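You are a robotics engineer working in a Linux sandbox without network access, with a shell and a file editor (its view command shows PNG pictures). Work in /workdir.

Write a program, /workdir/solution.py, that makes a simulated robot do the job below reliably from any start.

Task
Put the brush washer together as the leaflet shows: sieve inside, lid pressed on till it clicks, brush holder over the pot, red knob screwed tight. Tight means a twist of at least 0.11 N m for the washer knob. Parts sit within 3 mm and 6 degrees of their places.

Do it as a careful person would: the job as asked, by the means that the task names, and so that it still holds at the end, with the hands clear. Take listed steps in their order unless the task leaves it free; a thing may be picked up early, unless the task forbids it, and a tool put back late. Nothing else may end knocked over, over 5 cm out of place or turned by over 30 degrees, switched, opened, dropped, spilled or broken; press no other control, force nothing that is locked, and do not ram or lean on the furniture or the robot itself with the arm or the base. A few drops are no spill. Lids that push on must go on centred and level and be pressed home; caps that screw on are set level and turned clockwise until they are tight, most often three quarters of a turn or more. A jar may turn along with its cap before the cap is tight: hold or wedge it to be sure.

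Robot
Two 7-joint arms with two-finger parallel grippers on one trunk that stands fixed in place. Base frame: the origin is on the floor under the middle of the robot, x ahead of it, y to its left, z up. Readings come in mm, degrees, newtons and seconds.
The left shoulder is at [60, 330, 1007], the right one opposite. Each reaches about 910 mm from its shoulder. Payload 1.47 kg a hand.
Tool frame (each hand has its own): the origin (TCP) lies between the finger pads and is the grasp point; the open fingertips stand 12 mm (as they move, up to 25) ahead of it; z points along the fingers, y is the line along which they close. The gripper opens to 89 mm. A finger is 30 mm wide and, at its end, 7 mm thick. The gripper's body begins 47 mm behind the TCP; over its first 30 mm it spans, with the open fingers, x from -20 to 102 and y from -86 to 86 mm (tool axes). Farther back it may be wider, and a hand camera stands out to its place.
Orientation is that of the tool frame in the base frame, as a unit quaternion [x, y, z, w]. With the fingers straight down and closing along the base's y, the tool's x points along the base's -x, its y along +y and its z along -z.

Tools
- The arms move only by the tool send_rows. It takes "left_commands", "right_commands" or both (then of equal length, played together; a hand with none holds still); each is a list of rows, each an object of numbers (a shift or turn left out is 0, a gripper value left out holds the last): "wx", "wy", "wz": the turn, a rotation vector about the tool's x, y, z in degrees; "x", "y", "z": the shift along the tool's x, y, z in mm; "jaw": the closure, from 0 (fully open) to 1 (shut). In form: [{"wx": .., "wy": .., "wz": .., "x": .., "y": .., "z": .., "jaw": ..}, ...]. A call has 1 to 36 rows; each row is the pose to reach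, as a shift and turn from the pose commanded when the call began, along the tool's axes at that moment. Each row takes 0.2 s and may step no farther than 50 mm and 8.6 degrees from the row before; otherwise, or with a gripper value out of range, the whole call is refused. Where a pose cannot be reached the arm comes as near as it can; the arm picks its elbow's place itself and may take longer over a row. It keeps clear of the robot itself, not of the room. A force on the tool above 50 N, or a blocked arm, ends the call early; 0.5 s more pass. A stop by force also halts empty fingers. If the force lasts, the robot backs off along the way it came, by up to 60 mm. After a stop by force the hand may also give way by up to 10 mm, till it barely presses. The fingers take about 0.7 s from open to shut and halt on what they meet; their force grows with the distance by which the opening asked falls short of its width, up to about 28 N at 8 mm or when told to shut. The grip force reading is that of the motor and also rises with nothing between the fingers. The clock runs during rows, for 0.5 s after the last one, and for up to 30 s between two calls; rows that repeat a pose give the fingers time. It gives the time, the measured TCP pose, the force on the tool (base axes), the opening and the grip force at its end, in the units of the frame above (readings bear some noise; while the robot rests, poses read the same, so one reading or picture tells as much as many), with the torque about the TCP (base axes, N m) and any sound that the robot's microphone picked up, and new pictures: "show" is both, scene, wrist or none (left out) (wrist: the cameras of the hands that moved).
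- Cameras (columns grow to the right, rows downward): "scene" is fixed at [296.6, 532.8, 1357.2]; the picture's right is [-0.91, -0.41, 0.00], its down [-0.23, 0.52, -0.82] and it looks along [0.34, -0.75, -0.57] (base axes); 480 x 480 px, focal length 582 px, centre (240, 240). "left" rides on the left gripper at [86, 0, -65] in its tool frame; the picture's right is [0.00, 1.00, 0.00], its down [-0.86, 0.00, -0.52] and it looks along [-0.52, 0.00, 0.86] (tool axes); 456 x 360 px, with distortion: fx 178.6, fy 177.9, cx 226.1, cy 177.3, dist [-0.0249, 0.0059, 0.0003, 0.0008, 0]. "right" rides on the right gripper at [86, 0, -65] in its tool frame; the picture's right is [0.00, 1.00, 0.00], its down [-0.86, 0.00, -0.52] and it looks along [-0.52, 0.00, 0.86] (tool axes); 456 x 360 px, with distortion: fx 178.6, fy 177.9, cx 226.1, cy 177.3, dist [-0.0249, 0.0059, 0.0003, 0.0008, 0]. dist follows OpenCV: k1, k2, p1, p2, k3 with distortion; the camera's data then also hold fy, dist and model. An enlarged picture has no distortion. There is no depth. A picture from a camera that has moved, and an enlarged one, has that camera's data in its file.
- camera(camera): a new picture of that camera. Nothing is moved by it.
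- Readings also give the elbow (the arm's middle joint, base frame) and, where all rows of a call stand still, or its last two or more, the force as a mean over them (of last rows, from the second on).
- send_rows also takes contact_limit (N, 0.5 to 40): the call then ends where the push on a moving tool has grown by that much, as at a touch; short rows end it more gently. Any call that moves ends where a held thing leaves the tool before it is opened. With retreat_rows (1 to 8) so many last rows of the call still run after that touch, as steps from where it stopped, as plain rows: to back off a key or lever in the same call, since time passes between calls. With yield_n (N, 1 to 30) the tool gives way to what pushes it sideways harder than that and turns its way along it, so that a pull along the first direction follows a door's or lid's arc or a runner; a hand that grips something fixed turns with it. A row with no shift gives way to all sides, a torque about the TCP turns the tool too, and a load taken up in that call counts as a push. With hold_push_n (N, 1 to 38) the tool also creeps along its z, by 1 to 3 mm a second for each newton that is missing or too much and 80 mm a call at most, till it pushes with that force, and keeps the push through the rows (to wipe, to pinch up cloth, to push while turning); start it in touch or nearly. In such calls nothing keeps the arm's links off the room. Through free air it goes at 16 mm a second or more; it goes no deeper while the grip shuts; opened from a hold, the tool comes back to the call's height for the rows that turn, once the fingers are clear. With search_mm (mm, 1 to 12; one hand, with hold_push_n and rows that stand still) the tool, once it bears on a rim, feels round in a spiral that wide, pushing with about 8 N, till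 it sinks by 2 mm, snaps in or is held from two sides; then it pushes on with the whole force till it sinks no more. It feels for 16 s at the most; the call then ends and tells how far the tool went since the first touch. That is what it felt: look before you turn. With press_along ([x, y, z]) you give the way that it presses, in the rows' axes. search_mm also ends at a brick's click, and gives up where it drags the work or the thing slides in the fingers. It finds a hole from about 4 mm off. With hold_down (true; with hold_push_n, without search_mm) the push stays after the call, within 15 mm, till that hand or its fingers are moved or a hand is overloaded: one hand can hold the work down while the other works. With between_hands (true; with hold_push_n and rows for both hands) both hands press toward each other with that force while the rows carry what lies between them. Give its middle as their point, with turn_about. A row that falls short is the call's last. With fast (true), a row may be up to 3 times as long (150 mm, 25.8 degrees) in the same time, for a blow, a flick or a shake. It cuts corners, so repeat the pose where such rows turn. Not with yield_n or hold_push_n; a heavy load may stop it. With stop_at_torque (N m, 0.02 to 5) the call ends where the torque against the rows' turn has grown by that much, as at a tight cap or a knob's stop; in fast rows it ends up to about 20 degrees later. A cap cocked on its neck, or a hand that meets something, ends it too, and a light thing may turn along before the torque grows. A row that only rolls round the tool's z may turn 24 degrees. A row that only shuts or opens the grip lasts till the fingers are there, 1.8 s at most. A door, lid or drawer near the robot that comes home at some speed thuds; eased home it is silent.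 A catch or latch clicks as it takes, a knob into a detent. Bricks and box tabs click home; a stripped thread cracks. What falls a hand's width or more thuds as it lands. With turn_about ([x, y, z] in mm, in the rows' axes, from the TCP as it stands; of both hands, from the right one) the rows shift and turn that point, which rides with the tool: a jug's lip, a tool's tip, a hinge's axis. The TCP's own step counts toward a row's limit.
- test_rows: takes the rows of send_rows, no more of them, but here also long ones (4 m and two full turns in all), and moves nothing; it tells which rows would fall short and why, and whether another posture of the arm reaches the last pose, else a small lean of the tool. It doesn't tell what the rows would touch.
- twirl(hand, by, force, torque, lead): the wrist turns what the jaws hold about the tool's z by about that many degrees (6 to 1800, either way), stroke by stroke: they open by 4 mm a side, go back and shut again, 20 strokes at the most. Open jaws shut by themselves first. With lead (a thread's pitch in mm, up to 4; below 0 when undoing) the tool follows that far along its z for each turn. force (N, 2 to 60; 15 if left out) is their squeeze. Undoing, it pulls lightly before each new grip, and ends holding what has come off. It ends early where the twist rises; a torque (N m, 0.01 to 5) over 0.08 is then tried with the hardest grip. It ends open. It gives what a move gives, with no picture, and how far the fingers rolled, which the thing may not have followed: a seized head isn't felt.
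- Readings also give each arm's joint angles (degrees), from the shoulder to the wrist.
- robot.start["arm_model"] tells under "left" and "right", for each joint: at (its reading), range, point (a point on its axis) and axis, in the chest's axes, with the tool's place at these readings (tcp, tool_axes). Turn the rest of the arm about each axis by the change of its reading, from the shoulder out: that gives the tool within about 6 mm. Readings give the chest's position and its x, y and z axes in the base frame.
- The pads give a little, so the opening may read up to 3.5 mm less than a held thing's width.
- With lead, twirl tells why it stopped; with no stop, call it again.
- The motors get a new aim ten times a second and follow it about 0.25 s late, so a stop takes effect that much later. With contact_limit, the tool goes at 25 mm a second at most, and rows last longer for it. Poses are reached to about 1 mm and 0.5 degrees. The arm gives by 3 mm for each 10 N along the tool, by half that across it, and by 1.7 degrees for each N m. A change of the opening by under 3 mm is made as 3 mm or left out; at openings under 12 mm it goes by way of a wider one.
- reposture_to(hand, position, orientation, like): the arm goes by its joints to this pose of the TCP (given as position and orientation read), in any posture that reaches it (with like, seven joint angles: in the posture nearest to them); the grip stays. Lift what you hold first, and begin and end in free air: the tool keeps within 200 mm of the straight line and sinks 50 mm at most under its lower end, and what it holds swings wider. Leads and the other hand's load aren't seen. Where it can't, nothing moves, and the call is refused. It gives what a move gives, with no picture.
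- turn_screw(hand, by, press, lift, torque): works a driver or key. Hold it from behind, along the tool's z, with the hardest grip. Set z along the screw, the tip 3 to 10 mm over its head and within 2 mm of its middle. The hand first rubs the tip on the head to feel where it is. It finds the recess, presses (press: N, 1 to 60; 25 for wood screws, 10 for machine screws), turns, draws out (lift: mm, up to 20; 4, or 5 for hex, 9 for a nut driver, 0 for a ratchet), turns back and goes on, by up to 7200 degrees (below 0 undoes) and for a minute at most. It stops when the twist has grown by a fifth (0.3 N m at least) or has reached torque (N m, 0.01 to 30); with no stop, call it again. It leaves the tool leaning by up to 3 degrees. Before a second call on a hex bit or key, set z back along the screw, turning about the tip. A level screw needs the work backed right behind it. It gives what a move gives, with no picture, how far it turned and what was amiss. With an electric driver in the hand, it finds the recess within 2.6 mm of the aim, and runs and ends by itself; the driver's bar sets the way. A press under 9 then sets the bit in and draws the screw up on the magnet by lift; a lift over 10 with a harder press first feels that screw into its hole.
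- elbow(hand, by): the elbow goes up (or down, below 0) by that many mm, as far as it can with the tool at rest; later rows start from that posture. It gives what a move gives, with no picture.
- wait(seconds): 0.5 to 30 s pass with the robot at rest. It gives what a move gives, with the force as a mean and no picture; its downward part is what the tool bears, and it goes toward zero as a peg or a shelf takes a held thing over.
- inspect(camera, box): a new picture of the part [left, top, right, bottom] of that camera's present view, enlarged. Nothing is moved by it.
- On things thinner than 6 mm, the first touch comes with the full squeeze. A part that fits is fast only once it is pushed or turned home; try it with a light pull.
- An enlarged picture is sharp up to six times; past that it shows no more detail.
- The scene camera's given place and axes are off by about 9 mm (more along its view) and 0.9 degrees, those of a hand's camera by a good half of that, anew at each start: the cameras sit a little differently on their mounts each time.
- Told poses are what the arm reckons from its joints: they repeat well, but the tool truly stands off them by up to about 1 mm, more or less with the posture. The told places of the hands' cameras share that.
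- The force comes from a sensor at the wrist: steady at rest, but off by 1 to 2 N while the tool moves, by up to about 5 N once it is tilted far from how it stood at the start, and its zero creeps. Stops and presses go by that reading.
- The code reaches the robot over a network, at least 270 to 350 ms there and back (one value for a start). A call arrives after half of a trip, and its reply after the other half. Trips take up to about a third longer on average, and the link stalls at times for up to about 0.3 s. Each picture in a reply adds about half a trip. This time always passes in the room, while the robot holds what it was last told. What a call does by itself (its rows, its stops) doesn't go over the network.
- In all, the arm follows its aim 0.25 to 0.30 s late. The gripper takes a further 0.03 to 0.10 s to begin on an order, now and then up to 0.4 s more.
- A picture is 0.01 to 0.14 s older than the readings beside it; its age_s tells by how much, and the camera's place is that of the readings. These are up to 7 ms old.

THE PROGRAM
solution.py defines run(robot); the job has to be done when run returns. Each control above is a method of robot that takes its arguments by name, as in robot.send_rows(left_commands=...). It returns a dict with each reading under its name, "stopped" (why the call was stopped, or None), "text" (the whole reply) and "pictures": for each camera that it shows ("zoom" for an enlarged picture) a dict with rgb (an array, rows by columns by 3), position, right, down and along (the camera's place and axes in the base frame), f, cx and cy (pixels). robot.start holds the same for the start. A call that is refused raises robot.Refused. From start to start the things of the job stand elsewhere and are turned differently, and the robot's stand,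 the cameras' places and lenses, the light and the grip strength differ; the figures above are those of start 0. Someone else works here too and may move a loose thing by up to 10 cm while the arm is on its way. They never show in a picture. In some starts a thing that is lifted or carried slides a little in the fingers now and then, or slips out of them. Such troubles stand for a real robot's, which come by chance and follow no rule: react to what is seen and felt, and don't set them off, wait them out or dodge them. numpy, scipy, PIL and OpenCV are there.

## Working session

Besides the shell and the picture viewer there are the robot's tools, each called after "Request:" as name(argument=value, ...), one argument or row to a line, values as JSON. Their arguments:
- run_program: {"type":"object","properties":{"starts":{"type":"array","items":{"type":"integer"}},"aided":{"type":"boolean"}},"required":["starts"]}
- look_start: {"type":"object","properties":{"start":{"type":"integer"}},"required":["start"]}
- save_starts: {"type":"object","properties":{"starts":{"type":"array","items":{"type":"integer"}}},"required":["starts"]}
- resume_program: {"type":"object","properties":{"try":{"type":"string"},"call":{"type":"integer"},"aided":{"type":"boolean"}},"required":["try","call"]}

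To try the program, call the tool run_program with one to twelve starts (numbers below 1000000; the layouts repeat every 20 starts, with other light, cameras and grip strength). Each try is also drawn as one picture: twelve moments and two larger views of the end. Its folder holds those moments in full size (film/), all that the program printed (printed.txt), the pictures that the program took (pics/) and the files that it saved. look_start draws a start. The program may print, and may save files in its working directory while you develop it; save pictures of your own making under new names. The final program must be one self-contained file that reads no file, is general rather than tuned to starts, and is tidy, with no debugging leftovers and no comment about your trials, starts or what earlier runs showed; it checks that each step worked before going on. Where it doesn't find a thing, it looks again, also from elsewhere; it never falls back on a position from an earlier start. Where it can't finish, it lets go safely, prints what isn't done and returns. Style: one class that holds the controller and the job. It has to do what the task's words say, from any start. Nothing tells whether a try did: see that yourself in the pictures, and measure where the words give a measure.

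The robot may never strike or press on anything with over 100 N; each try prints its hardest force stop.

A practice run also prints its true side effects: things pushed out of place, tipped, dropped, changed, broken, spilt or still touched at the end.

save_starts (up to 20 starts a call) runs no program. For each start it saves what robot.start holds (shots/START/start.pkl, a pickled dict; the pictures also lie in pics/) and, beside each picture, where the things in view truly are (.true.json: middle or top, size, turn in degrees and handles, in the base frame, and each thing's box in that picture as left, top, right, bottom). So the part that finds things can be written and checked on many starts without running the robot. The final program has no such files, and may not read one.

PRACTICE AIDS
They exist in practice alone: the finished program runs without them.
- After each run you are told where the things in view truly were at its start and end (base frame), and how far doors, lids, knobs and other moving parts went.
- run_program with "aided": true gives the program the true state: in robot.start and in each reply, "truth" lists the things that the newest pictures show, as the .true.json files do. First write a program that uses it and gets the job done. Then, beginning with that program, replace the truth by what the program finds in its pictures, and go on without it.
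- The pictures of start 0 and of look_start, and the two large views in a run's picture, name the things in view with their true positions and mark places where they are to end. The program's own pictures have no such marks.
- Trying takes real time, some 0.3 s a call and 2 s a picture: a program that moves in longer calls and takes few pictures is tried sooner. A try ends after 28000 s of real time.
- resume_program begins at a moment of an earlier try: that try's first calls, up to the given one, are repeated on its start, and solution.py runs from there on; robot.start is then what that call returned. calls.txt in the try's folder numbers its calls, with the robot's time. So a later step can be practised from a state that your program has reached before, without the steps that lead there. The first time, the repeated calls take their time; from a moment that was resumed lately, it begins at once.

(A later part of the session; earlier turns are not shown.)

```bash
cd /workdir && cat src/c2*.py src/c3*.py src/c4*.py
```

```text
    # ---- cameras ----

    def look(self, hand, points, margin=6.0):
        """An enlarged view of these points and of so many mm round them, or None if out of sight."""
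        lens = self.start["pictures"][hand]
        camera = self.tool(hand) @ self.mount[hand]
        local = apply(inv(camera), points)
        local = local[local[:, 2] > 20]
        if not len(local):
            return None
        rays = np.clip(local[:, :2] / local[:, 2:], -1.5, 1.5)
        rays *= 1 + lens["dist"][0] * np.sum(rays ** 2, axis=1, keepdims=True)
        pixels = rays * lens["f"] + (lens["cx"], lens["cy"])
        size = np.array(lens["rgb"].shape[1::-1])
        rim = margin * lens["f"] / local[:, 2].min()
        low, high = np.clip(pixels.min(0) - rim, 0, size), np.clip(pixels.max(0) + rim, 0, size)
        if np.any(high - low < 2):
            return None
        half = size * np.clip(((high - low) / size).max(), 1 / 6, 1) / 2
        middle = np.clip((low + high) / 2, half, size - half)
        box = np.round(np.r_[middle - half, middle + half]).astype(int).tolist()
        picture = self.robot.inspect(camera=hand, box=box)["pictures"]["zoom"]
        loads = [(THINGS[self.held.name].form, self.load_pose())] if self.held else []
        return make_view(picture, camera, [*map(self.hand_body, HANDS), *loads])

    def calibrate(self, hand):
        """Finds where the hand's camera truly sits, from how it sees the open fingers."""
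        form = open_fingers()
        self.open_to(hand, 89)
        tool = self.tool(hand)
        view = self.look(hand, apply(tool, form.points), margin=14)
        view.hands, view.pose = [], CAMERA
        best = Record(score=-1)
        for depth in range(-24, 25, 6):
            for right, down in [(0, 0), (5, 0), (-5, 0), (0, 5), (0, -5)]:
                view.pose, view.slack = CAMERA @ shift(right, down, depth), (8, 0.4)
                fingers = fit([view], form, np.eye(4), [1e-3] * 6, (3, 2, 1.2, 0.6, 0.3, 0.2, 0.1))
                best = max(best, fingers, key=lambda trial: trial.score)
        if best.score < 0.8:
            return False
        self.mount[hand] = best.views[0].pose
        return True

    # ---- planning ----

    def bodies(self, skip=()):
        return [(THINGS[name].form, pose) for name, pose in self.poses.items() if name not in skip]

    def room(self, hand, tools, gap, skip=(), load=None):
        """For each tool pose, how far the hand and its load stay from all else.

        The space behind the parts board, where the leaflet leans, is kept out of.
        """
        others = self.bodies(skip) + [self.hand_body(each) for each in HANDS if each != hand]
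        riders = [(hand_shape(round(gap)), np.eye(4))] + ([(THINGS[load.name].form, load.pose)] if load else [])
        back = max([self.poses[name][0, 3] + depth for name, depth in (("board", 105), ("pot", 65))
                    if name in self.poses], default=np.inf)
        rooms = []
        for tool in tools:
            gaps = []
            for form, pose in riders:
                x, _, z = apply(tool @ pose, form.cloud).T
                gaps += [z.min() - TABLE, np.min(back + 0.33 * (z - TABLE) - x)]
                gaps += [separation((form, tool @ pose), other) for other in others]
            rooms.append(min(gaps))
        return np.array(rooms)

    def stance(self, hand, name, grip, places, rise, wind, skip):
        """The best of these places for the part, as to reach, room and sight; None if none will do."""
        width = PARTS[name].width
        tools = np.array([place @ grip for place in places])
        joints, spare = self.postures(hand, [*tools, *(shift(z=rise) @ tools)])
        spare = spare.reshape(2, -1).min(0)
        costs = np.maximum(25 - spare, 0) + 0.03 * np.abs(joints[:len(tools), 6] - wind)
        if skip:
            costs += 5 * (1 - tools[:, :3, 0] @ self.poses["pot"][:3, 0])
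        best = Record(cost=np.inf)
        for k in sorted(np.flatnonzero(spare > 3), key=costs.__getitem__):
            if costs[k] >= best.cost:
                break
            gaps = width, width + 2 * FINGER_ROOM
            if min(self.room(hand, [tools[k]], gap, [name, *skip])[0] for gap in gaps) < 0.4:
                continue
            room = self.room(hand, [backed(tools[k], by) for by in (8, 28, 48)], gaps[1], [name, *skip]).min()
            cost = costs[k] + 4 * max(8 - room, 0)
            if room > 2 and cost < best.cost:
                best = Record(cost=cost, place=places[k], tool=tools[k], wind=joints[k, 6])
        return best if best.cost < np.inf else None

    def seat_stance(self, hand, name, grip, wind):
        part = PARTS[name]
        places = turns(name, self.poses["pot"] @ part.seat)
        return self.stance(hand, name, grip, places, part.entry + 30, wind, [part.base])

    def route(self, hand, name, source, spot=None):
        """The best way for one hand to take the part to its seat, or to a spot; None if there is none."""
        best = Record(cost=np.inf)
        for grip in PARTS[name].grips:
            if grip.cost >= best.cost:
                break
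            take = self.stance(hand, name, grip.pose, turns(name, source), HOVER, self.wind(hand), [])
            if take and spot is None:
                put = self.seat_stance(hand, name, grip.pose, take.wind)
            else:
                put = take and self.stance(hand, name, grip.pose, turns(name, spot), 30, take.wind, [])
            if put and grip.cost + take.cost + put.cost < best.cost:
                best = Record(cost=grip.cost + take.cost + put.cost, hand=hand, take=take, put=put, spot=spot)
        return best if best.cost < np.inf else None

    def free_spots(self, name, hand):
        """Poses on the board in which the part lies clear of all else, the nearest to that arm first."""
        form, board = THINGS[name].form, self.poses["board"]
        shoulder = apply(self.chest, self.start["arm_model"][hand]["point"][0])
        others = self.bodies([name, "board"])
        spots = [board @ shift(x, y, 6) @ turn(z=yaw) for x in range(-120, 121, 20) for y in range(-80, 81, 20)
                 for yaw in ((0, 90, 180, 270) if name == "holder" else (0,))]
        for spot in sorted(spots, key=lambda spot: np.linalg.norm(spot[:3, 3] - shoulder)):
            foot = apply(inv(board) @ spot, form.cloud)[:, :2]
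            if (np.all(np.abs(foot) < (130, 85)) and np.abs(foot - BLOCK[:2, 3]).max(1).min() > 45
                    and all(separation((form, spot), other, 40) > 35 for other in others)):
                yield spot

    def plan(self, name):
        """How to move the part next: to its seat, or else to a spot from where a hand can take it there."""
        if not {name, "board", "pot"} <= set(self.poses):
            raise Setback(f"the {name}, the board or the pot is not to be seen")
        source = unrolled(self.poses[name]) if name == "holder" else self.poses[name]
        routes = [self.route(hand, name, source) for hand in HANDS]
        if any(routes):
            return min(filter(None, routes), key=lambda route: route.cost)
        fitter = "right" if self.poses["pot"][1, 3] < 0 else "left"
        for spot in list(self.free_spots(name, fitter))[:30]:
            if self.route(fitter, name, spot):
                routes = [self.route(hand, name, source, spot) for hand in HANDS]
                if any(routes):
                    return min(filter(None, routes), key=lambda route: route.cost)
        raise Setback(f"no way to take the {name}")

    def onward(self):
        """Where the load can go as it is held: to its seat, or else to a spot on the board."""
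        hand, name, grip = self.held.hand, self.held.name, inv(self.held.pose)
        put = self.seat_stance(hand, name, grip, self.wind(hand))
        if put:
            return Record(hand=hand, put=put, spot=None)
        for spot in self.free_spots(name, hand):
            put = self.stance(hand, name, grip, turns(name, spot), 30, self.wind(hand), [])
            if put:
                return Record(hand=hand, put=put, spot=spot)
        raise Setback(f"no place for the {name}")

    def way(self, hand, goal, gap):
        """The lowest path to the goal that keeps clear of things, with how well it does (0 is well)."""
        start = self.tool(hand)
        margin = min(12, self.room(hand, [start, goal], gap, load=self.load(hand)).min() - 1)
        shoulder = apply(self.chest, self.start["arm_model"][hand]["point"][0])
        best = Record(fault=np.inf)
        for rise, back in [(None, 0)] + sorted(((r, b) for r in range(0, 200, 25) for b in (0, 60, 130)), key=sum):
            vias = [start, goal]
            if rise is not None:
                level = max(start[2, 3], goal[2, 3]) + rise
                vias = [shift(*back * unit(shoulder[:2] - end[:2, 3]), level - end[2, 3]) @ end for end in vias]
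            poses = self.path(hand, *vias, self.wind(hand))
            if np.abs(vias[0] - start).max() > 1:
                poses = self.path(hand, start, vias[0]) + poses
            if np.abs(vias[1] - goal).max() > 1:
                poses += self.path(hand, vias[1], goal)
            fault = max(margin - self.room(hand, poses, gap, load=self.load(hand)).min(), 0)
            if fault < best.fault:
                fault += 5 * np.mean(self.postures(hand, poses)[1] < 0)
            if fault < best.fault:
                best = Record(poses=poses, fault=fault)
            if not fault:
                break
        return best

    def load(self, hand):
        return self.held if self.held and self.held.hand == hand else None

    def raise_elbow(self, hand):
        """Brings the elbow back up where it has sagged, so that the arm keeps the planned reach."""
        joints = self.postures(hand, self.tool(hand))[0]
        sag = self.forward(hand, joints)[3][0, 2] - self.readings[hand + "_elbow"][2]
        if sag > 60:
            self.call("elbow", hand=hand, by=float(sag))

    def travel(self, hand, goal, gap=None):
        """Takes the hand to the goal round the known things."""
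        self.raise_elbow(hand)
        way = self.way(hand, goal, max(self.gap(hand), gap or 0))
        reply = self.follow(hand, way.poses, gap)
        if reply["stopped"]:
            raise Setback(f"the {hand} arm was stopped: {reply['stopped']}")
        miss = offset(self.tool(hand), goal)
        if np.linalg.norm(miss[:3]) > 12 or np.linalg.norm(miss[3:]) > 3:
            raise Setback(f"the {hand} arm fell short")

    def park(self, hand):
        """Takes the hand out of the other one's way."""
        goal = shift(350, HANDS[hand] * 470, 1060) @ turn(z=HANDS[hand] * 60) @ DOWN
        if np.linalg.norm(offset(self.tool(hand), goal)[:3]) > 20:
            self.travel(hand, goal)

    # ---- finding things ----

    def measure(self, name, views, guesses, slack, blurs, pivot=(0, 0, 0)):
        """The thing fitted to the views from the best of these guesses."""
        others = self.bodies([name])
        trials = [fit(views, THINGS[name].form, guess, slack, blurs, others, pivot) for guess in guesses]
        return max(trials, key=lambda trial: trial.score)

    def pinpoint(self, name, views, guesses, slack, pivot=(0, 0, 0)):
        """A fine fit, begun again from poses round the first guess if it leaves edges unexplained."""
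        trials = [self.measure(name, views, guesses, slack, blurs, pivot) for blurs in (BLURS, BLURS[3:])]
        if max(trial.score for trial in trials) < 0.72:
            steps = [(3.5 * x, 3.5 * y, 0, 0, 0, 0) for x, y, _ in ring(1, 0, 6)]
            steps += [(0, 0, 0, 0, 0, yaw) for yaw in (-4, 4) if name in ("pot", "holder")]
            starts = [nudged(guesses[0], np.array(step)) for step in steps]
            trials.append(self.measure(name, views, starts, slack, BLURS[2:], pivot))
        return max(trials, key=lambda trial: trial.score)

    def recognise(self, name, views):
        """Searches the whole table for a thing; gives the fit that is most like it."""
        flat = name in ("board", "pot")
        best = Record(score=0, rank=0)
        for likeness, pose in candidates(views, THINGS[name], WORK_AREA, TABLE + (0 if flat else 5), 3):
            guesses = [pose, pose @ turn(z=180)] if name in ("board", "holder") else [pose]
            trial = self.measure(name, views, guesses, [5, 5, 0.6, 0.1, 0.1, 4] if flat else [5, 5, 4, 3, 3, 4],
                                 (4, 3, 2, 1.5, 1))
            trial.rank = likeness * trial.score
            best = max(best, trial, key=lambda trial: trial.rank)
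        return best if best.rank > 0.2 else None

    def lookout(self, hand, turn_number=0):
        side = HANDS[hand]
        x, y = [(450, 200), (400, 260), (500, 150)][turn_number % 3]
        return shift(x, side * y - 20, 1080) @ turn(z=side * 5) @ DOWN

    def survey(self, turn_number=0):
        """Looks at the table with both hands and notes where things are."""
        for hand in sorted(HANDS, key=lambda hand: HANDS[hand] * self.tool(hand)[1, 3]):
            self.travel(hand, self.lookout(hand, turn_number))
            if self.mount[hand] is CAMERA and not self.load(hand):
                self.calibrate(hand)
        views = [self.look(hand, [(x, y, TABLE) for x in (290, 770) for y in span], 0)
                 for hand in HANDS for span in ((-430, 20), (-60, 390))]
        for view in views:
            view.slack = 0.7, 0.25
        for name in "board", "pot", "post", "sieve", "lid", "holder", "knob":
            if name in self.fitted or (self.held and self.held.name == name):
                continue
            found = self.find_post(views) if name == "post" else self.recognise(name, views)
            if found:
                self.note(name, found.pose if name in PARTS else levelled(found.pose, TABLE))
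            elif name in PARTS:
                self.poses.pop(name, None)

    def find_post(self, views):
        guesses = [self.poses["post"]] if "post" in self.poses else []
        if "board" in self.poses:
            guesses.append(self.poses["board"] @ BLOCK)
        found = guesses and self.measure("post", views, guesses, [3, 3, 1, 1, 1, 3], (3, 2, 1.5, 1))
        return found if found and found.score > 0.45 else None

    def note(self, name, pose):
        """Notes a thing's pose; what is fitted to the pot goes with it."""
        if name == "pot":
            for part in self.fitted:
                self.poses[part] = pose @ inv(self.poses["pot"]) @ self.poses[part]
        self.poses[name] = pose

    def two_views(self, hand, station, points, margin, gap=None):
        """Views of the points, and of the load's foot, from beside the station and then from it."""
        asides = [shift(z=rise) @ shift(*station[:3, :2] @ step) @ station for rise in (10, 50)
                  for step in ((-60, 25), (-60, -25), (-20, 60), (-20, -60), (45, 45), (45, -45))]
        spare = self.postures(hand, asides)[1]
        room = self.room(hand, asides, gap or self.gap(hand), load=self.load(hand))
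        aside = asides[np.argmax(np.minimum(spare, 4) + np.minimum(room, 15))]
        views = []
        for pose in aside, station:
            self.travel(hand, pose, gap)
            foot = apply(self.load_pose(), PARTS[self.held.name].foot) if self.held else points
            views.append(self.look(hand, np.vstack([points, foot]), margin))
        return [view for view in views if view]

    def floor(self, pose):
        """The height of the board or the table under a pose."""
        return TABLE + 6 * np.all(np.abs(apply(inv(self.poses["board"]), pose[:3, 3])[:2]) < (145, 100))

    def examine(self, name, route):
        """Looks closely at a loose part from over it, and notes its pose."""
        form, pose = THINGS[name].form, self.poses[name]
        views = self.two_views(route.hand, backed(route.take.tool, HOVER), apply(pose, form.cloud), 12,
                               PARTS[name].width + 2 * FINGER_ROOM)
        guesses = [pose]
        if name in ("holder", "knob"):
            tilt, resting = 25 if name == "knob" else 12, levelled(pose, TABLE + 5)
            guesses += [resting @ turn(*apply(turn(z=yaw), (tilt, 0, 0)))
                        for yaw in range(0, 360, 60 if name == "knob" else 180)]
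        found = self.measure(name, views, guesses, [8, 8, 5, 8, 8, 6], BLURS)
        give = 0.7 if name == "post" else 0.15
        flat = self.pinpoint(name, views, [levelled(found.pose, self.floor(found.pose))],
                             [3, 3, 0.3, give, give, 3])
        if flat.score > found.score - 0.05:
            found = flat
        if found.score < 0.5:
            raise Setback(f"the {name} is not where it was")
        self.poses[name] = found.pose

    def locate_pot(self, views):
        found = self.pinpoint("pot", views, [self.poses["pot"]], [5, 5, 0.3, 0.1, 0.1, 3])
        if found.score < 0.55:
            raise Setback("the pot is not where it was")
        self.note("pot", levelled(found.pose, TABLE))
        return found.pose

    def locate_post(self, views):
        """Measures the post's top; the post stands loosely in its socket."""
        found = self.pinpoint("post", views, [self.poses["post"]], [2, 2, 0.3, 0.7, 0.7, 1.5])
        if found.score < 0.45:
            raise Setback("the post is not where it was")
        self.note("post", found.pose)
        return found.pose

    def check_load(self, views):
        """Measures how the part lies in the fingers now."""
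        load = self.held
        hand_form = self.hand_body(load.hand)[0]
        riding = [Record(**{**vars(view), "pose": self.mount[load.hand], "hands": [(hand_form, np.eye(4))],
                            "slack": (0.01, 0.01)}) for view in views]
        body = fit(riding, THINGS[load.name].form, load.pose, [0.4, 0.4, 2, 0.5, 2.5, 0.5, 0.04],
                   (2, 1.2, 0.7, 0.4, 0.3), pivot=apply(inv(load.pose), (0, 0, 12)))
        if body.score < 0.4:
            raise Setback(f"the {load.name} has shifted in the fingers")
        load.pose = body.pose
        return riding, body

    def check_assembly(self, hand, name):
        """Looks at the pot and a part on it; gives how far its foot is off its seat, and its lean."""
        foot = PARTS[name].foot.mean(0)
        points = np.vstack([apply(self.poses[each], THINGS[each].form.cloud) for each in ("pot", name)])
        views = self.two_views(hand, self.tool(hand), points, 8)
        self.locate_pot(views)
        found = self.pinpoint(name, views, [self.poses[name]], [2, 2, 3, 3, 3, 3], foot)
        if found.score < 0.4:
            return np.full(3, np.inf), np.inf
        self.poses[name] = found.pose
        return apply(found.pose, foot) - apply(self.seat(name), foot), lean(found.pose)
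```

```bash
cd /workdir && cat src/c5*.py devh.py e5.py lg.sh st.py dv.py t_plan.py
```

```text
    # ---- handling ----

    def load_pose(self):
        return self.tool(self.held.hand) @ self.held.pose

    def tool_for(self, place, rise=0.0):
        """The tool pose that holds the load so far over this place."""
        return shift(z=rise) @ place @ inv(self.held.pose)

    def look_at_load(self):
        return self.look(self.held.hand, apply(self.load_pose(), THINGS[self.held.name].form.cloud), 8)

    def reach_round(self, hand, name, tool):
        """Brings the open fingers down round a part."""
        self.travel(hand, backed(tool, HOVER - 5), PARTS[name].width + 2 * FINGER_ROOM)
        for by in 12, 0:
            if self.creep(hand, backed(tool, by), 4, contact_limit=6)["stopped"]:
                raise Setback(f"something is in the way of the {name}")

    def fetch(self, name):
        """Picks the part up; gives the route that it is to go."""
        route = self.plan(name)
        for _ in range(3):
            self.park("left" if route.hand == "right" else "right")
            self.examine(name, route)
            route, looked = self.plan(name), route
            if route.hand == looked.hand:
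                break
        hand, tool, part = route.hand, route.take.tool, PARTS[name]
        self.reach_round(hand, name, tool)
        self.open_to(hand, 0)
        if not -4.5 < self.gap(hand) - part.width < 2:
            self.open_to(hand, part.width + 2 * FINGER_ROOM)
            raise Setback(f"the fingers missed the {name}")
        centring = shift(y=-(inv(self.tool(hand)) @ tool)[1, 3])
        self.held = Record(name=name, hand=hand, pose=centring @ inv(self.tool(hand)) @ route.take.place)
        del self.poses[name]
        self.lift(hand, 42 if name == "post" else 25)
        return route

    def lift(self, hand, by):
        reply = self.move(hand, shift(z=by) @ self.tool(hand))
        if reply["stopped"]:
            raise Setback(f"the {hand} arm was stopped: {reply['stopped']}")

    def release(self):
        load = self.held
        self.poses[load.name], self.held = self.load_pose(), None
        self.open_to(load.hand, PARTS[load.name].width + 2 * FINGER_ROOM)
        self.draw_back(load.hand)

    def draw_back(self, hand):
        goal = backed(self.tool(hand), HOVER)
        if self.move(hand, goal)["stopped"]:
            self.move(hand, goal)

    def set_down(self, place):
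        """Stands the load on the board."""
        hand = self.held.hand
        self.travel(hand, self.tool_for(place, 25))
        self.check_load([self.look_at_load()])
        self.move(hand, self.tool_for(place, 7))
        self.creep(hand, self.tool_for(place, -6), 0.7, contact_limit=4)
        self.release()

    # ---- the job ----

    def seat(self, name):
        return self.poses["pot"] @ PARTS[name].seat

    def line_up(self, spin):
        """Holds the load over its base and looks at both; gives its place, turned by spin from the seat."""
        name, hand = self.held.name, self.held.hand
        part, on_pot = PARTS[name], PARTS[name].base == "pot"
        station = self.tool_for(self.seat(name) @ spin, part.entry + 25)
        if name == "knob":
            station = shift(*-20 * unit(station[:2, 0])) @ station
        views = self.two_views(hand, station, apply(self.poses["pot"] if on_pot else self.seat("post"), part.mouth), 14)
        self.check_load([self.look_at_load(), *views])
        if on_pot:
            return self.locate_pot(views) @ part.seat @ spin
        top = apply(self.locate_post(views), (0, 0, 160)) - apply(self.seat("post"), (0, 0, 160))
        return shift(*top) @ self.seat(name) @ spin

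    def height_over(self, place):
        foot = PARTS[self.held.name].foot.mean(0)
        return apply(self.load_pose(), foot)[2] - apply(place, foot)[2]

    def touch_down(self, place):
        """Lowers the load toward its place until it bears on something."""
        hand, part = self.held.hand, PARTS[self.held.name]
        self.creep(hand, self.tool_for(place, part.entry + 12), 10, contact_limit=8)
        self.creep(hand, self.tool_for(place, part.entry + 6), 3, contact_limit=6)
        if not self.creep(hand, self.tool_for(place, -8), 1.2, contact_limit=4)["stopped"]:
            raise Setback(f"nothing takes the {self.held.name}")

    def slide_home(self, place):
        """Feels round where the load has caught; tells whether it is home."""
        hand, home = self.held.hand, PARTS[self.held.name].home
        if self.height_over(place) > home:
            self.press(hand, 8, 0.4, search_mm=3.5)
        return self.height_over(place) <= home

    def snap_home(self, place, feel):
        """Presses the lid, harder once it is over the rim; tells whether it clicked."""
        hand, sounds = self.held.hand, len(self.sounds)
        if feel:
            self.slide_home(place)
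        for force in 12, 24, 38:
            if force < 30 or self.height_over(place) <= PARTS["lid"].home:
                self.press(hand, force, 3)
            if "snap" in " ".join(self.sounds[sounds:]):
                break
        self.press(hand, 1, 2)
        return "snap" in " ".join(self.sounds[sounds:])

    def fit_load(self, spin):
        """Puts the load into its seat and lets go."""
        name, hand = self.held.name, self.held.hand
        part, foot = PARTS[name], PARTS[name].foot.mean(0)
        for attempt in range(5):
            place = self.line_up(spin)
            self.touch_down(place)
            home = self.snap_home(place, attempt > 0) if name == "lid" else self.slide_home(place)
            if name == "lid":
                self.note("pot", shift(*(self.load_pose() - place)[:2, 3] * home) @ self.poses["pot"])
            if home:
                break
            self.lift(hand, part.entry + 15 - self.height_over(place))
        else:
            raise Setback(f"the {name} won't go in")
        self.release()
        self.poses[name] = self.seat(name) @ spin @ part.resting
        self.fitted.append(name)

    def install(self, name):
        """Takes a part from where it lies to its seat, and checks it there."""
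        for _ in range(4):
            route = self.onward() if self.held else self.fetch(name)
            if route.spot is None:
                break
            self.set_down(route.put.place)
        else:
            raise Setback(f"the {name} can't be brought to the pot")
        self.fit_load(inv(self.seat(name)) @ route.put.place)
        miss, tilt = self.check_assembly(route.hand, name)
        if np.linalg.norm(miss[:2]) > 6 or abs(miss[2]) > PARTS[name].home + 2 or tilt > 12:
            self.fitted.remove(name)
            raise Setback(f"the {name} does not sit right")

    def tighten(self):
        """Runs the knob down its thread and tightens it."""
        grip = PARTS["knob"].grips[0].pose
        axis = apply(self.poses["post"], (0, 0, 160))
        place = shift(*axis[:2], self.seat("knob")[2, 3] + 3)
        stances = {hand: self.stance(hand, "knob", grip, turns("knob", place), HOVER, 0, ["post"]) for hand in HANDS}
        if not any(stances.values()):
            raise Setback("no way to reach the knob")
        hand = min(filter(stances.get, HANDS), key=lambda hand: stances[hand].cost + 0.01 * offset(self.tool(hand), place)[1] ** 2)
        self.park("left" if hand == "right" else "right")
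        tool = stances[hand].tool
        views = self.two_views(hand, backed(tool, HOVER - 20), apply(self.seat("post"), POST_TOP), 16,
                               PARTS["knob"].width + 2 * FINGER_ROOM)
        found = self.pinpoint("knob", views, [self.poses["knob"]], [3, 3, 2, 1, 1, 1])
        if found.score < 0.4:
            raise Setback("the knob is not where it was")
        tool[:2, 3] = apply(found.pose, (0, 0, 7))[:2]
        self.reach_round(hand, "knob", tool)
        for by, torque, rounds in (720, 0.07, 5), (60, TIGHT, 6):
            for _ in range(rounds):
                reply = self.call("twirl", hand=hand, by=by, force=20, torque=torque, lead=1.0)
                self.move(hand, shift(*tool[:3, 3]) @ turn(z=heading(self.tool(hand)) + 180) @ DOWN)
                if reply["stopped"]:
                    break
        self.open_to(hand, PARTS["knob"].width + 2 * FINGER_ROOM)
        self.draw_back(hand)
        if "twist" not in (reply["stopped"] or ""):
            raise Setback("the knob did not come tight")
        miss, _ = self.check_assembly(hand, "knob")
        if miss[2] > 4:
            raise Setback("the knob is not down")
        self.tight = True

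    def withdraw(self):
        """After a setback: sees whether the load is still there, and raises the hands."""
        for hand in HANDS:
            load = self.load(hand)
            if load:
                self.call("wait", seconds=0.5)
                if self.gap(hand) < PARTS[load.name].width - 5:
                    self.held = None
            if self.tool(hand)[2, 3] < 1000:
                self.draw_back(hand)

    def do_job(self):
        for turn_number in range(12):
            try:
                self.survey(turn_number)
                for name in PARTS:
                    if name not in self.fitted:
                        self.install(name)
                self.tighten()
                break
            except Setback as setback:
                print(f"Looking again: {setback}.")
                self.withdraw()
        for hand in HANDS:
            self.park(hand)


import pickle,time,traceback,os
np.set_printoptions(precision=2,suppress=True,linewidth=200)
DUMP=True
NAMES={'brush washer pot':'pot','washer sieve':'sieve','washer post':'post','brush holder':'holder','splash lid':'lid','washer knob':'knob','washer parts board':'board'}
def draw(view,bodies,others=()):
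    im=np.clip(view.rgb,0,255).astype(np.uint8).copy()
    for b in bodies:
        p,w=visible_edges(view,b.form,b.pose,list(others))
        for u in project(view,apply(b.pose,p))[0]: cv2.circle(im,tuple(np.round(u*8).astype(int)),6,(0,255,0),-1,cv2.LINE_AA,3)
    return im[::-1,::-1]
def pstr(P): return f"{P[0,3]:.1f},{P[1,3]:.1f},{P[2,3]:.1f} y{heading(P):.1f} l{lean(P):.1f}"
class Dev(Washer):
    def __init__(self,robot):
        self.logf=open('log.txt','w'); self.ncall=0; self.nim=0; self.surveying=False
        if 'arm_model' in robot.start and not RESUME: super().__init__(robot)
        else:
            st=pickle.load(open(RESUME,'rb')); self.__dict__.update(st); self.robot=robot; self.readings.update(robot.start)
            for h in HANDS:
                if np.allclose(self.mount[h],CAMERA): self.mount[h]=CAMERA
        me=self; self.seen_truth=[]
        class Count:
            Refused=robot.Refused
            def __getattr__(s,n):
                def f(**k):
                    me.ncall+=1; r=getattr(robot,n)(**k)
                    if r.get('truth'): me.seen_truth=r['truth']
                    return r
                return f
        self.robot=Count()
    def true(self,name,pose):
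        for t in self.seen_truth:
            if NAMES.get(t['name'])==name:
                c={'pot':(0,0,39),'sieve':(0,0,44),'lid':(0,0,14.5),'post':(0,0,83),'holder':(0,-6,6),'knob':(0,0,7),'board':(0,0,15.5)}[name]
                return f"ERR {apply(pose,c)-t['centre']} yaw {wrap(heading(pose)-t['yaw'],THINGS[name].period or 1e-3):.1f} tilt {t.get('tilt')}"
        return ''
    def tell(self,*names):
        self.look(self.held.hand if self.held else 'right',apply(self.poses['pot'],ring(70,100)),20)
        self.log('TRUTH',[(NAMES[t['name']],t['centre'],t['yaw'],t['tilt']) for t in self.seen_truth if NAMES.get(t['name']) in names])
    def log(self,*a): print(f"[{self.ncall} t{self.readings['time']:.0f}]",*a,file=self.logf,flush=True)
    def save(self,tag):
        st={k:v for k,v in self.__dict__.items() if k not in('robot','logf')}
        st['readings']={k:v for k,v in st['readings'].items() if k!='pictures'}
        pickle.dump(st,open(f'state_{tag}.pkl','wb')); self.log('SAVED',tag)
    def dump(self,kind,name,views,body,guess,others=()):
        if not DUMP or name not in('knob','holder','post'): return
        vs=[Record(**{**vars(v),'rgb':v.rgb.astype(np.float16),'slopes':None}) for v in views]
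        T=[t for t in self.seen_truth if NAMES.get(t['name'])==name]
        pickle.dump(dict(kind=kind,name=name,views=vs,pose=body.pose,guess=guess,others=others,truth=T,tools={h:self.tool(h) for h in HANDS},hand=self.held and self.held.hand),open(f'd{self.nim:03d}_{kind}_{name}.pkl','wb'))
    def pic(self,tag,views,body,others=()):
        self.nim+=1
        cv2.imwrite(f'f{self.nim:03d}_{tag}.jpg',np.hstack([draw(v,[body],others) for v in views])[...,::-1])
    def call(self,control,**a):
        r=super().call(control,**a)
        snd={k:v for k,v in r.items() if 'sound' in k or 'heard' in k}
        extra=[l[:150] for l in r['text'].split('\n') if not l.startswith(('left','right','time','chest','stopped in','stops so','heard'))]
        if control=='elbow': extra.append(f"by {a['by']:.0f} -> {r[a['hand']+'_elbow']} {r[a['hand']+'_joint angles']}")
        if 'hold_push_n' in a: extra.append(f"push {a['hold_push_n']}")
        extra=[l.replace('tool went since the first touch','went') for l in extra if not l.startswith('stopped')]
        if r.get('stopped') or snd or extra or control!='send_rows':
            h=a.get('hand') or ('left' if 'left_commands' in a else 'right')
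            self.log('  call',control,h,(r.get('stopped') or '').split('): ')[-1][:44],snd or '',extra or '','F',r.get(h+'_force'),'at',pstr(self.tool(h)),'gap',self.gap(h),*(['h %.1f'%(apply(self.load_pose(),PARTS[self.held.name].foot.mean(0))-apply(self.seat(self.held.name),PARTS[self.held.name].foot.mean(0)))[2]] if self.held else []))
        return r
    def survey(self,*a):
        self.surveying=True
        try: super().survey(*a)
        finally: self.surveying=False
        self.log('survey',' | '.join(n+' '+pstr(p) for n,p in self.poses.items()))
    def measure(self,*a):
        b=super().measure(*a)
        if not self.surveying and not getattr(self,'pinning',0): self.report('measure',a[0],a[1],a[2],b)
        return b
    def pinpoint(self,*a):
        self.pinning=1
        try: b=super().pinpoint(*a)
        finally: self.pinning=0
        self.report('pin',a[0],a[1],a[2],b); return b
    def report(self,kind,name,views,guesses,b):
        if 1:
            self.pic(name,views,b,self.bodies([name])); self.dump('fit',name,views,b,guesses[0],self.bodies([name])); self.log(kind,name,f'f{self.nim} score {b.score:.2f} n{b.seen}',pstr(b.pose),'moved',offset(guesses[0],b.pose).round(1),self.true(name,b.pose))
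        return b
    def check_load(self,views):
        before=self.held.pose; riding,b=super().check_load(views)
        self.pic('held',riding,b); self.dump('held',self.held.name,riding,b,before); self.log('held',f'f{self.nim} score {b.score:.2f} n{b.seen} moved',offset(before,b.pose),self.true(self.held.name,self.tool(self.held.hand)@b.pose))
        return riding,b
    def plan(self,name):
        t=time.time(); r=super().plan(name)
        self.log('plan',name,r.hand,f'cost {r.cost:.0f} take',pstr(r.take.tool),'put',pstr(r.put.tool),'RELAY' if r.spot is not None else '',f'{time.time()-t:.1f}s'); return r
    def slide_home(self,place):
        ok=super().slide_home(place); e=offset(place,self.load_pose()); self.log('INSERT',self.held.name,ok,f'h {self.height_over(place):.1f}',e); return ok
    def snap_home(self,place,*a):
        ok=super().snap_home(place,*a); e=offset(place,self.load_pose()); self.log('SNAP',self.held.name,ok,f'h {self.height_over(place):.1f}',e); return ok
    def check_assembly(self,hand,name):
        r=super().check_assembly(hand,name); self.log('ASSEMBLY',name,r[0],f'{r[1]:.1f}'); return r
    def install(self,name):
        self.save('before_'+name); super().install(name)
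    def tighten(self):
        self.save('before_tighten'); super().tighten()
    def withdraw(self):
        import sys
        self.log('SETBACK',sys.exc_info()[1],'joints',self.readings['right_joint angles'],self.readings['left_joint angles']); super().withdraw()
    def way(self,hand,goal,gap):
        w=super().way(hand,goal,gap)
        if w.fault>5.5: self.log('way fault',hand,f'{w.fault:.1f}',pstr(goal))
        return w
def still(w,h,n,**k):
    r=w.call('send_rows',**{h+'_commands':[{'z':0.0}]*n},**k)
    w.log('still',k,pstr(w.tool(h)),r[h+'_force'],r[h+'_moment'],'gap',w.gap(h),r['stopped'],[l for l in r['text'].split('\n') if not l.startswith(('left','right','time','chest'))],[k for k in r if not k.startswith(('left','right','time','chest'))]); return r
RESUME=None
def run(robot):
    w=Dev(robot)
    try: w.do_job()
    except Exception: traceback.print_exc(); w.log('CRASH',traceback.format_exc())
    w.log('END',w.fitted,w.tight)
#!/bin/bash
# lg.sh RUN_startS [grep -v pattern]
grep -v "SAVED\|way fault right 1.0\|${2:-zzzz}" /workdir/runs/$1/log.txt | sed 's/the force on the tool changed by as much as/TOUCH/; s/it sank and bears again, or is held from two/SANK/; s/send_rows //; s/  */ /g; s/the twist at the wrist rose to the torque as/TWIST/' | cut -c1-${W:-200}
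import sys,glob
from PIL import Image, ImageDraw
d=sys.argv[1]; fs=[f for k in sys.argv[2:] for f in sorted(glob.glob(f'runs/{d}*/f{int(k):03d}_*.jpg'))]
ims=[Image.open(f) for f in fs]
cols=2 if len(ims)>3 else 1
w=max(i.width for i in ims)
W=Image.new('RGB',(w*cols,360*((len(ims)+cols-1)//cols)))
for k,(i,f) in enumerate(zip(ims,fs)):
    ImageDraw.Draw(i).text((3,3),f[5:],fill=(255,0,255)); W.paste(i,(k%cols*w,k//cols*360))
W.save('v/a.png')
import pickle,sys,time,glob,numpy as np
from PIL import Image
exec(''.join(open(f).read() for f in ['/workdir/src/p0_head.py','/workdir/src/p1_geom.py','/workdir/src/p1b_const.py']+sorted(glob.glob('/workdir/src/p[2-9]_*.py'))))
np.set_printoptions(precision=2,suppress=True,linewidth=170)
NAMES={'brush washer pot':'pot','washer sieve':'sieve','washer post':'post','brush holder':'holder','splash lid':'lid','washer knob':'knob','washer parts board':'board','brush washer leaflet':'leaflet'}
def truth(T):
    out={}
    for t in T:
        if t['name'] in NAMES:
            n=NAMES[t['name']]; P=shift(t['centre'][0],t['centre'][1],round(t['centre'][2]-t['size'][2]/2))@turn(z=t['yaw'])
            out[n]=P@shift(0,6,0) if n=='holder' else P
    return out
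def revive(v):
    v.rgb=v.rgb.astype(np.float32); v.slopes=[cv2.Sobel(v.rgb,cv2.CV_32F,x,1-x,scale=1/8) for x in(1,0)]; return v
def draw(view,bodies,scale=1,others=()):
    im=cv2.resize(np.clip(view.rgb.astype(np.float32),0,255).astype(np.uint8),None,fx=scale,fy=scale,interpolation=cv2.INTER_CUBIC)
    for b in bodies:
        p,w=visible_edges(view,b.form,b.pose,[(o.form,o.pose) for o in bodies if o is not b]+list(others))
        for u in (project(view,apply(b.pose,p))[0]+.5)*scale-.5: cv2.circle(im,tuple(np.round(u*8).astype(int)),5,(0,255,0),-1,cv2.LINE_AA,3)
    return im
def sheet(ims,out,cols=4,rot=True):
    h=max(i.shape[0] for i in ims); w=max(i.shape[1] for i in ims)
    W=np.zeros((h*((len(ims)+cols-1)//cols),w*min(cols,len(ims)),3),np.uint8)
    for k,i in enumerate(ims): W[k//cols*h:k//cols*h+i.shape[0],k%cols*w:k%cols*w+i.shape[1]]=i[::-1,::-1] if rot else i
    Image.fromarray(W).save(out)
import pickle,sys,time,json,glob
exec(open('/workdir/solution.py').read())
import dv
class R: pass
def poses_of(s):
    T={}
    for f in glob.glob(f'shots/{s}/pics/*.true.json'):
        for t in json.load(open(f))['things']: T[t['name']]=t
    P=dv.truth(T.values()); P.pop('leaflet',None)
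    if 'board' not in P: P['board']=P['post']@inv(BLOCK)
    return P
for s in map(int,sys.argv[1:]) if sys.argv[1:] else range(20):
    r=R(); r.start=pickle.load(open(f'shots/{s}/start.pkl','rb')); w=Washer(r); w.poses=poses_of(s); line=f'{s:2d}'; t=time.time()
    def parked(h):
        return hand_shape(89), shift(350, HANDS[h] * 470, 1060) @ turn(z=HANDS[h] * 60) @ DOWN
    w.hand_body=parked
    for n in PARTS:
        line+=f' | {n[:2]}'
        try:
            while True:
                q=w.plan(n); line+=f' {q.hand[0]}{q.cost:.0f}/t{180-lean(q.take.tool):.0f}'
                w.poses[n]=q.put.place
                if q.spot is None: break
                line+=' RELAY'
        except Setback as e: line+=' FAIL'; w.poses[n]=w.poses['pot']@PARTS[n].seat
        w.fitted.append(n)
    print(line,f'{time.time()-t:.0f}s',flush=True)
```

```bash
cd /workdir && ./lg.sh 019_start15 | grep -n "" | sed -n '38,75p'; ls runs/019_start15 | tr '\n' ' ' | cut -c1-1500
```

```text
38:[89 t170] pin post f18 score 0.87 n188 652.6,-321.7,758.9 y119.1 l0.2 moved [ 0.1 0.2 0.9 -0.2 -0. -1. ] ERR [ 0.53 -0.37 0.87] yaw -0.9 tilt 0
39:[89 t170] ASSEMBLY post [0.1 0.24 0.87] 0.2
40:[89 t170] plan holder right cost 16 take 538.0,127.6,782.7 y10.0 l179.8 put 642.2,-304.2,924.8 y120.1 l180.0 1.9s
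41:[93 t178] measure holder f19 score 0.94 n198 568.3,131.8,755.5 y-169.6 l0.5 moved [ 0.6 -1.1 -0.5 -1.2 0.3 0.4] ERR [ 0.23 -0.34 -0.46] yaw 0.4 tilt 0
42:[93 t178] pin holder f20 score 0.94 n198 568.3,131.7,755.9 y-169.7 l0.0 moved [ 0.1 -0.1 -0.1 0. 0. -0. ] ERR [ 0.26 -0.39 -0.1 ] yaw 0.3 tilt 0
43:[93 t178] plan holder right cost 15 take 538.8,126.3,782.7 y10.3 l180.0 put 642.2,-304.2,924.8 y120.1 l180.0 1.4s
44:[103 t195] held f21 score 0.85 n278 moved [-0.1 0.07 -1.77 0.01 1.48 -0.01] ERR [-0.43 -0.1 1.26] yaw 0.4 tilt 0
45:[103 t195] pin post f22 score 0.00 n0 652.6,-321.7,758.9 y119.1 l0.2 moved [0. 0. 0. 0. 0. 0.] ERR [ 0.53 -0.37 0.87] yaw -0.9 tilt 0
46:[103 t195] SETBACK the post is not where it was joints [4.2, 21.3, -1.9, 87.9, 0.9, 70.4, -118.2] [12.2, -36.5, -27.7, 129.9, -16.0, 83.2, -128.6]
47:[104 t198] call wait right F [0.3, -0.1, 0.7] at 642.2,-302.9,976.0 y120.3 l179.5 gap 17.9 h 51.8
48:[111 t207] survey board 632.8,28.2,750.0 y-90.1 l0.0 | pot 625.3,-275.2,750.0 y-59.9 l0.0 | knob 713.6,157.9,754.8 y0.1 l4.1 | sieve 618.8,-260.6,759.4 y150.2 l1.4 | lid 617.0,-261.1,818.4 y135.1 l0.2
49:[116 t219] held f23 score 0.84 n280 moved [-0.03 0.04 -0.14 0.04 0.17 0.11] ERR [-0.04 -0.24 1.55] yaw 0.0 tilt 2
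50:[116 t219] pin post f24 score 0.00 n0 652.6,-321.7,758.9 y119.1 l0.2 moved [0. 0. 0. 0. 0. 0.] ERR [ 0.53 -0.37 0.87] yaw -0.9 tilt 0
51:[116 t219] SETBACK the post is not where it was joints [4.7, 21.1, -2.0, 88.5, -0.6, 69.6, -117.0] [36.3, -26.1, -16.7, 122.1, -7.4, 83.1, -152.8]
52:[117 t222] call wait right F [0.6, -0.3, 0.4] at 641.7,-302.8,974.3 y120.1 l178.5 gap 17.9 h 50.7
53:[124 t230] survey board 635.6,29.1,750.0 y-90.1 l0.0 | pot 622.4,-272.4,750.0 y-59.8 l0.0 | knob 715.9,158.4,752.2 y-0.5 l3.9 | sieve 615.8,-257.8,759.4 y150.3 l1.4 | lid 614.1,-258.3,818.4 y135.2 l0.
54:[129 t240] held f25 score 0.86 n281 moved [-0. 0.02 0.15 0.02 -0.17 -0.04] ERR [-0.8 0.18 0.96] yaw 0.3 tilt 2
55:[129 t240] pin post f26 score 0.00 n0 649.8,-318.9,758.9 y119.2 l0.2 moved [0. 0. 0. 0. 0. 0.] ERR [-2.28 2.49 0.87] yaw -0.8 tilt 0
56:[129 t240] SETBACK the post is not where it was joints [6.9, 19.9, -4.0, 90.2, -0.3, 68.9, -117.0] [39.6, 1.0, -15.2, 97.2, 0.2, 82.0, -150.5]
57:[130 t243] call wait right F [0.7, -0.5, 0.4] at 637.7,-300.9,975.3 y120.3 l178.1 gap 17.9 h 51.9
58:[137 t250] survey board 634.3,28.4,750.0 y-90.1 l0.0 | pot 622.4,-272.4,750.0 y-59.8 l0.0 | knob 714.2,158.4,753.7 y-0.3 l3.4 | sieve 615.8,-257.8,759.4 y150.3 l1.4 | lid 614.1,-258.3,818.4 y135.2 l0.
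59:[142 t260] held f27 score 0.87 n279 moved [ 0.01 -0. 0.04 -0.02 -0.04 -0.01] ERR [-0.44 0.07 1.17] yaw 0.1 tilt 2
60:[142 t260] pin post f28 score 0.00 n0 649.8,-318.9,758.9 y119.2 l0.2 moved [0. 0. 0. 0. 0. 0.] ERR [-2.28 2.49 0.87] yaw -0.8 tilt 0
61:[142 t260] SETBACK the post is not where it was joints [8.6, 20.3, -6.3, 90.0, 1.1, 68.7, -117.7] [38.3, -12.2, -15.3, 111.0, -3.3, 80.9, -151.0]
62:[143 t263] call wait right F [0.4, -0.3, 0.6] at 639.0,-300.5,973.2 y119.9 l178.5 gap 17.9 h 49.6
63:[150 t272] survey board 632.8,27.6,750.0 y-90.0 l0.0 | pot 622.4,-272.4,750.0 y-59.8 l0.0 | knob 716.6,157.6,753.2 y0.0 l3.1 | sieve 615.8,-257.8,759.4 y150.3 l1.4 | lid 614.1,-258.3,818.4 y135.2 l0.2
64:[155 t285] held f29 score 0.83 n280 moved [ 0.01 -0. -0.05 -0.04 0.07 0.02] ERR [-0.3 -0.39 1.59] yaw 0.2 tilt 2
65:[155 t285] pin post f30 score 0.00 n0 649.8,-318.9,758.9 y119.2 l0.2 moved [0. 0. 0. 0. 0. 0.] ERR [-2.28 2.49 0.87] yaw -0.8 tilt 0
66:[155 t285] SETBACK the post is not where it was joints [8.6, 20.6, -6.3, 89.4, 1.1, 69.2, -117.9] [38.4, -26.1, -18.4, 121.8, -7.7, 83.3, -152.3]
67:[156 t288] call wait right F [0.5, 0.0, 0.9] at 639.3,-300.7,974.0 y120.1 l178.4 gap 17.9 h 50.4
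68:[163 t297] survey board 635.7,28.7,750.0 y-90.0 l0.0 | pot 622.4,-272.4,750.0 y-59.8 l0.0 | knob 715.9,158.4,751.8 y-0.5 l4.3 | sieve 615.8,-257.8,759.4 y150.3 l1.4 | lid 614.1,-258.3,818.4 y135.2 l0.
69:[168 t308] held f31 score 0.84 n279 moved [ 0. 0. -0.02 -0. 0.02 -0. ] ERR [-0.5 -0.09 1.91] yaw 0.2 tilt 2
70:[168 t308] pin post f32 score 0.00 n0 649.8,-318.9,758.9 y119.2 l0.2 moved [0. 0. 0. 0. 0. 0.] ERR [-2.28 2.49 0.87] yaw -0.8 tilt 0
71:[168 t308] SETBACK the post is not where it was joints [10.9, 20.4, -9.1, 89.7, 2.1, 69.2, -118.5] [41.7, 0.8, -17.4, 97.4, 0.2, 81.8, -151.1]
72:[169 t311] call wait right F [0.6, 0.1, 0.5] at 638.4,-300.0,974.3 y120.3 l178.4 gap 17.9 h 50.7
73:[176 t318] survey board 634.2,28.4,750.0 y-90.0 l0.0 | pot 623.2,-272.8,750.0 y-59.7 l0.0 | knob 714.7,159.0,753.2 y-0.4 l3.4 | sieve 616.6,-258.3,759.4 y150.4 l1.4 | lid 614.9,-258.8,818.4 y135.3 l0.
74:[181 t330] held f33 score 0.86 n280 moved [ 0.01 0. 0.03 -0. -0.04 -0.01] ERR [-0.27 0.05 1.37] yaw 0.3 tilt 1
75:[181 t330] pin post f34 score 0.00 n0 650.6,-319.3,758.9 y119.3 l0.2 moved [0. 0. 0. 0. 0. 0.] ERR [-1.44 2.07 0.87] yaw -0.7 tilt 0
calls.txt d013_fit_post.pkl d014_fit_post.pkl d015_held_post.pkl d018_fit_post.pkl d019_fit_holder.pkl d020_fit_holder.pkl d021_held_holder.pkl d022_fit_post.pkl d023_held_holder.pkl d024_fit_post.pkl d025_held_holder.pkl d026_fit_post.pkl d027_held_holder.pkl d028_fit_post.pkl d029_held_holder.pkl d030_fit_post.pkl d031_held_holder.pkl d032_fit_post.pkl d033_held_holder.pkl d034_fit_post.pkl d035_held_holder.pkl d036_fit_post.pkl d037_held_holder.pkl d038_fit_post.pkl d039_held_holder.pkl d040_fit_post.pkl d041_held_holder.pkl d042_fit_post.pkl d043_held_holder.pkl d044_fit_post.pkl f001_sieve.jpg f002_sieve.jpg f003_held.jpg f004_pot.jpg f005_pot.jpg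 f006_sieve.jpg f007_lid.jpg f008_lid.jpg f009_held.jpg f010_pot.jpg f011_pot.jpg f012_lid.jpg f013_post.jpg f014_post.jpg f015_held.jpg f016_pot.jpg f017_pot.jpg f018_post.jpg f019_holder.jpg f020_holder.jpg f021_held.jpg f022_post.jpg f023_held.jpg f024_post.jpg f025_held.jpg f026_post.jpg f027_held.jpg f028_post.jpg f029_held.jpg f030_post.jpg f031_held.jpg f032_post.jpg f033_held.jpg f034_post.jpg f035_held.jpg f036_post.jpg f037_held.jpg f038_post.jpg f039_held.jpg f040_post.jpg f041_held.jpg f042_post.jpg f043_held.jpg f044_post.jpg film film.png log.txt pics printed.txt solution.py state_before_holder.pkl state_before_lid.pkl state_before_post.pkl state_before_sieve.pkl 
```

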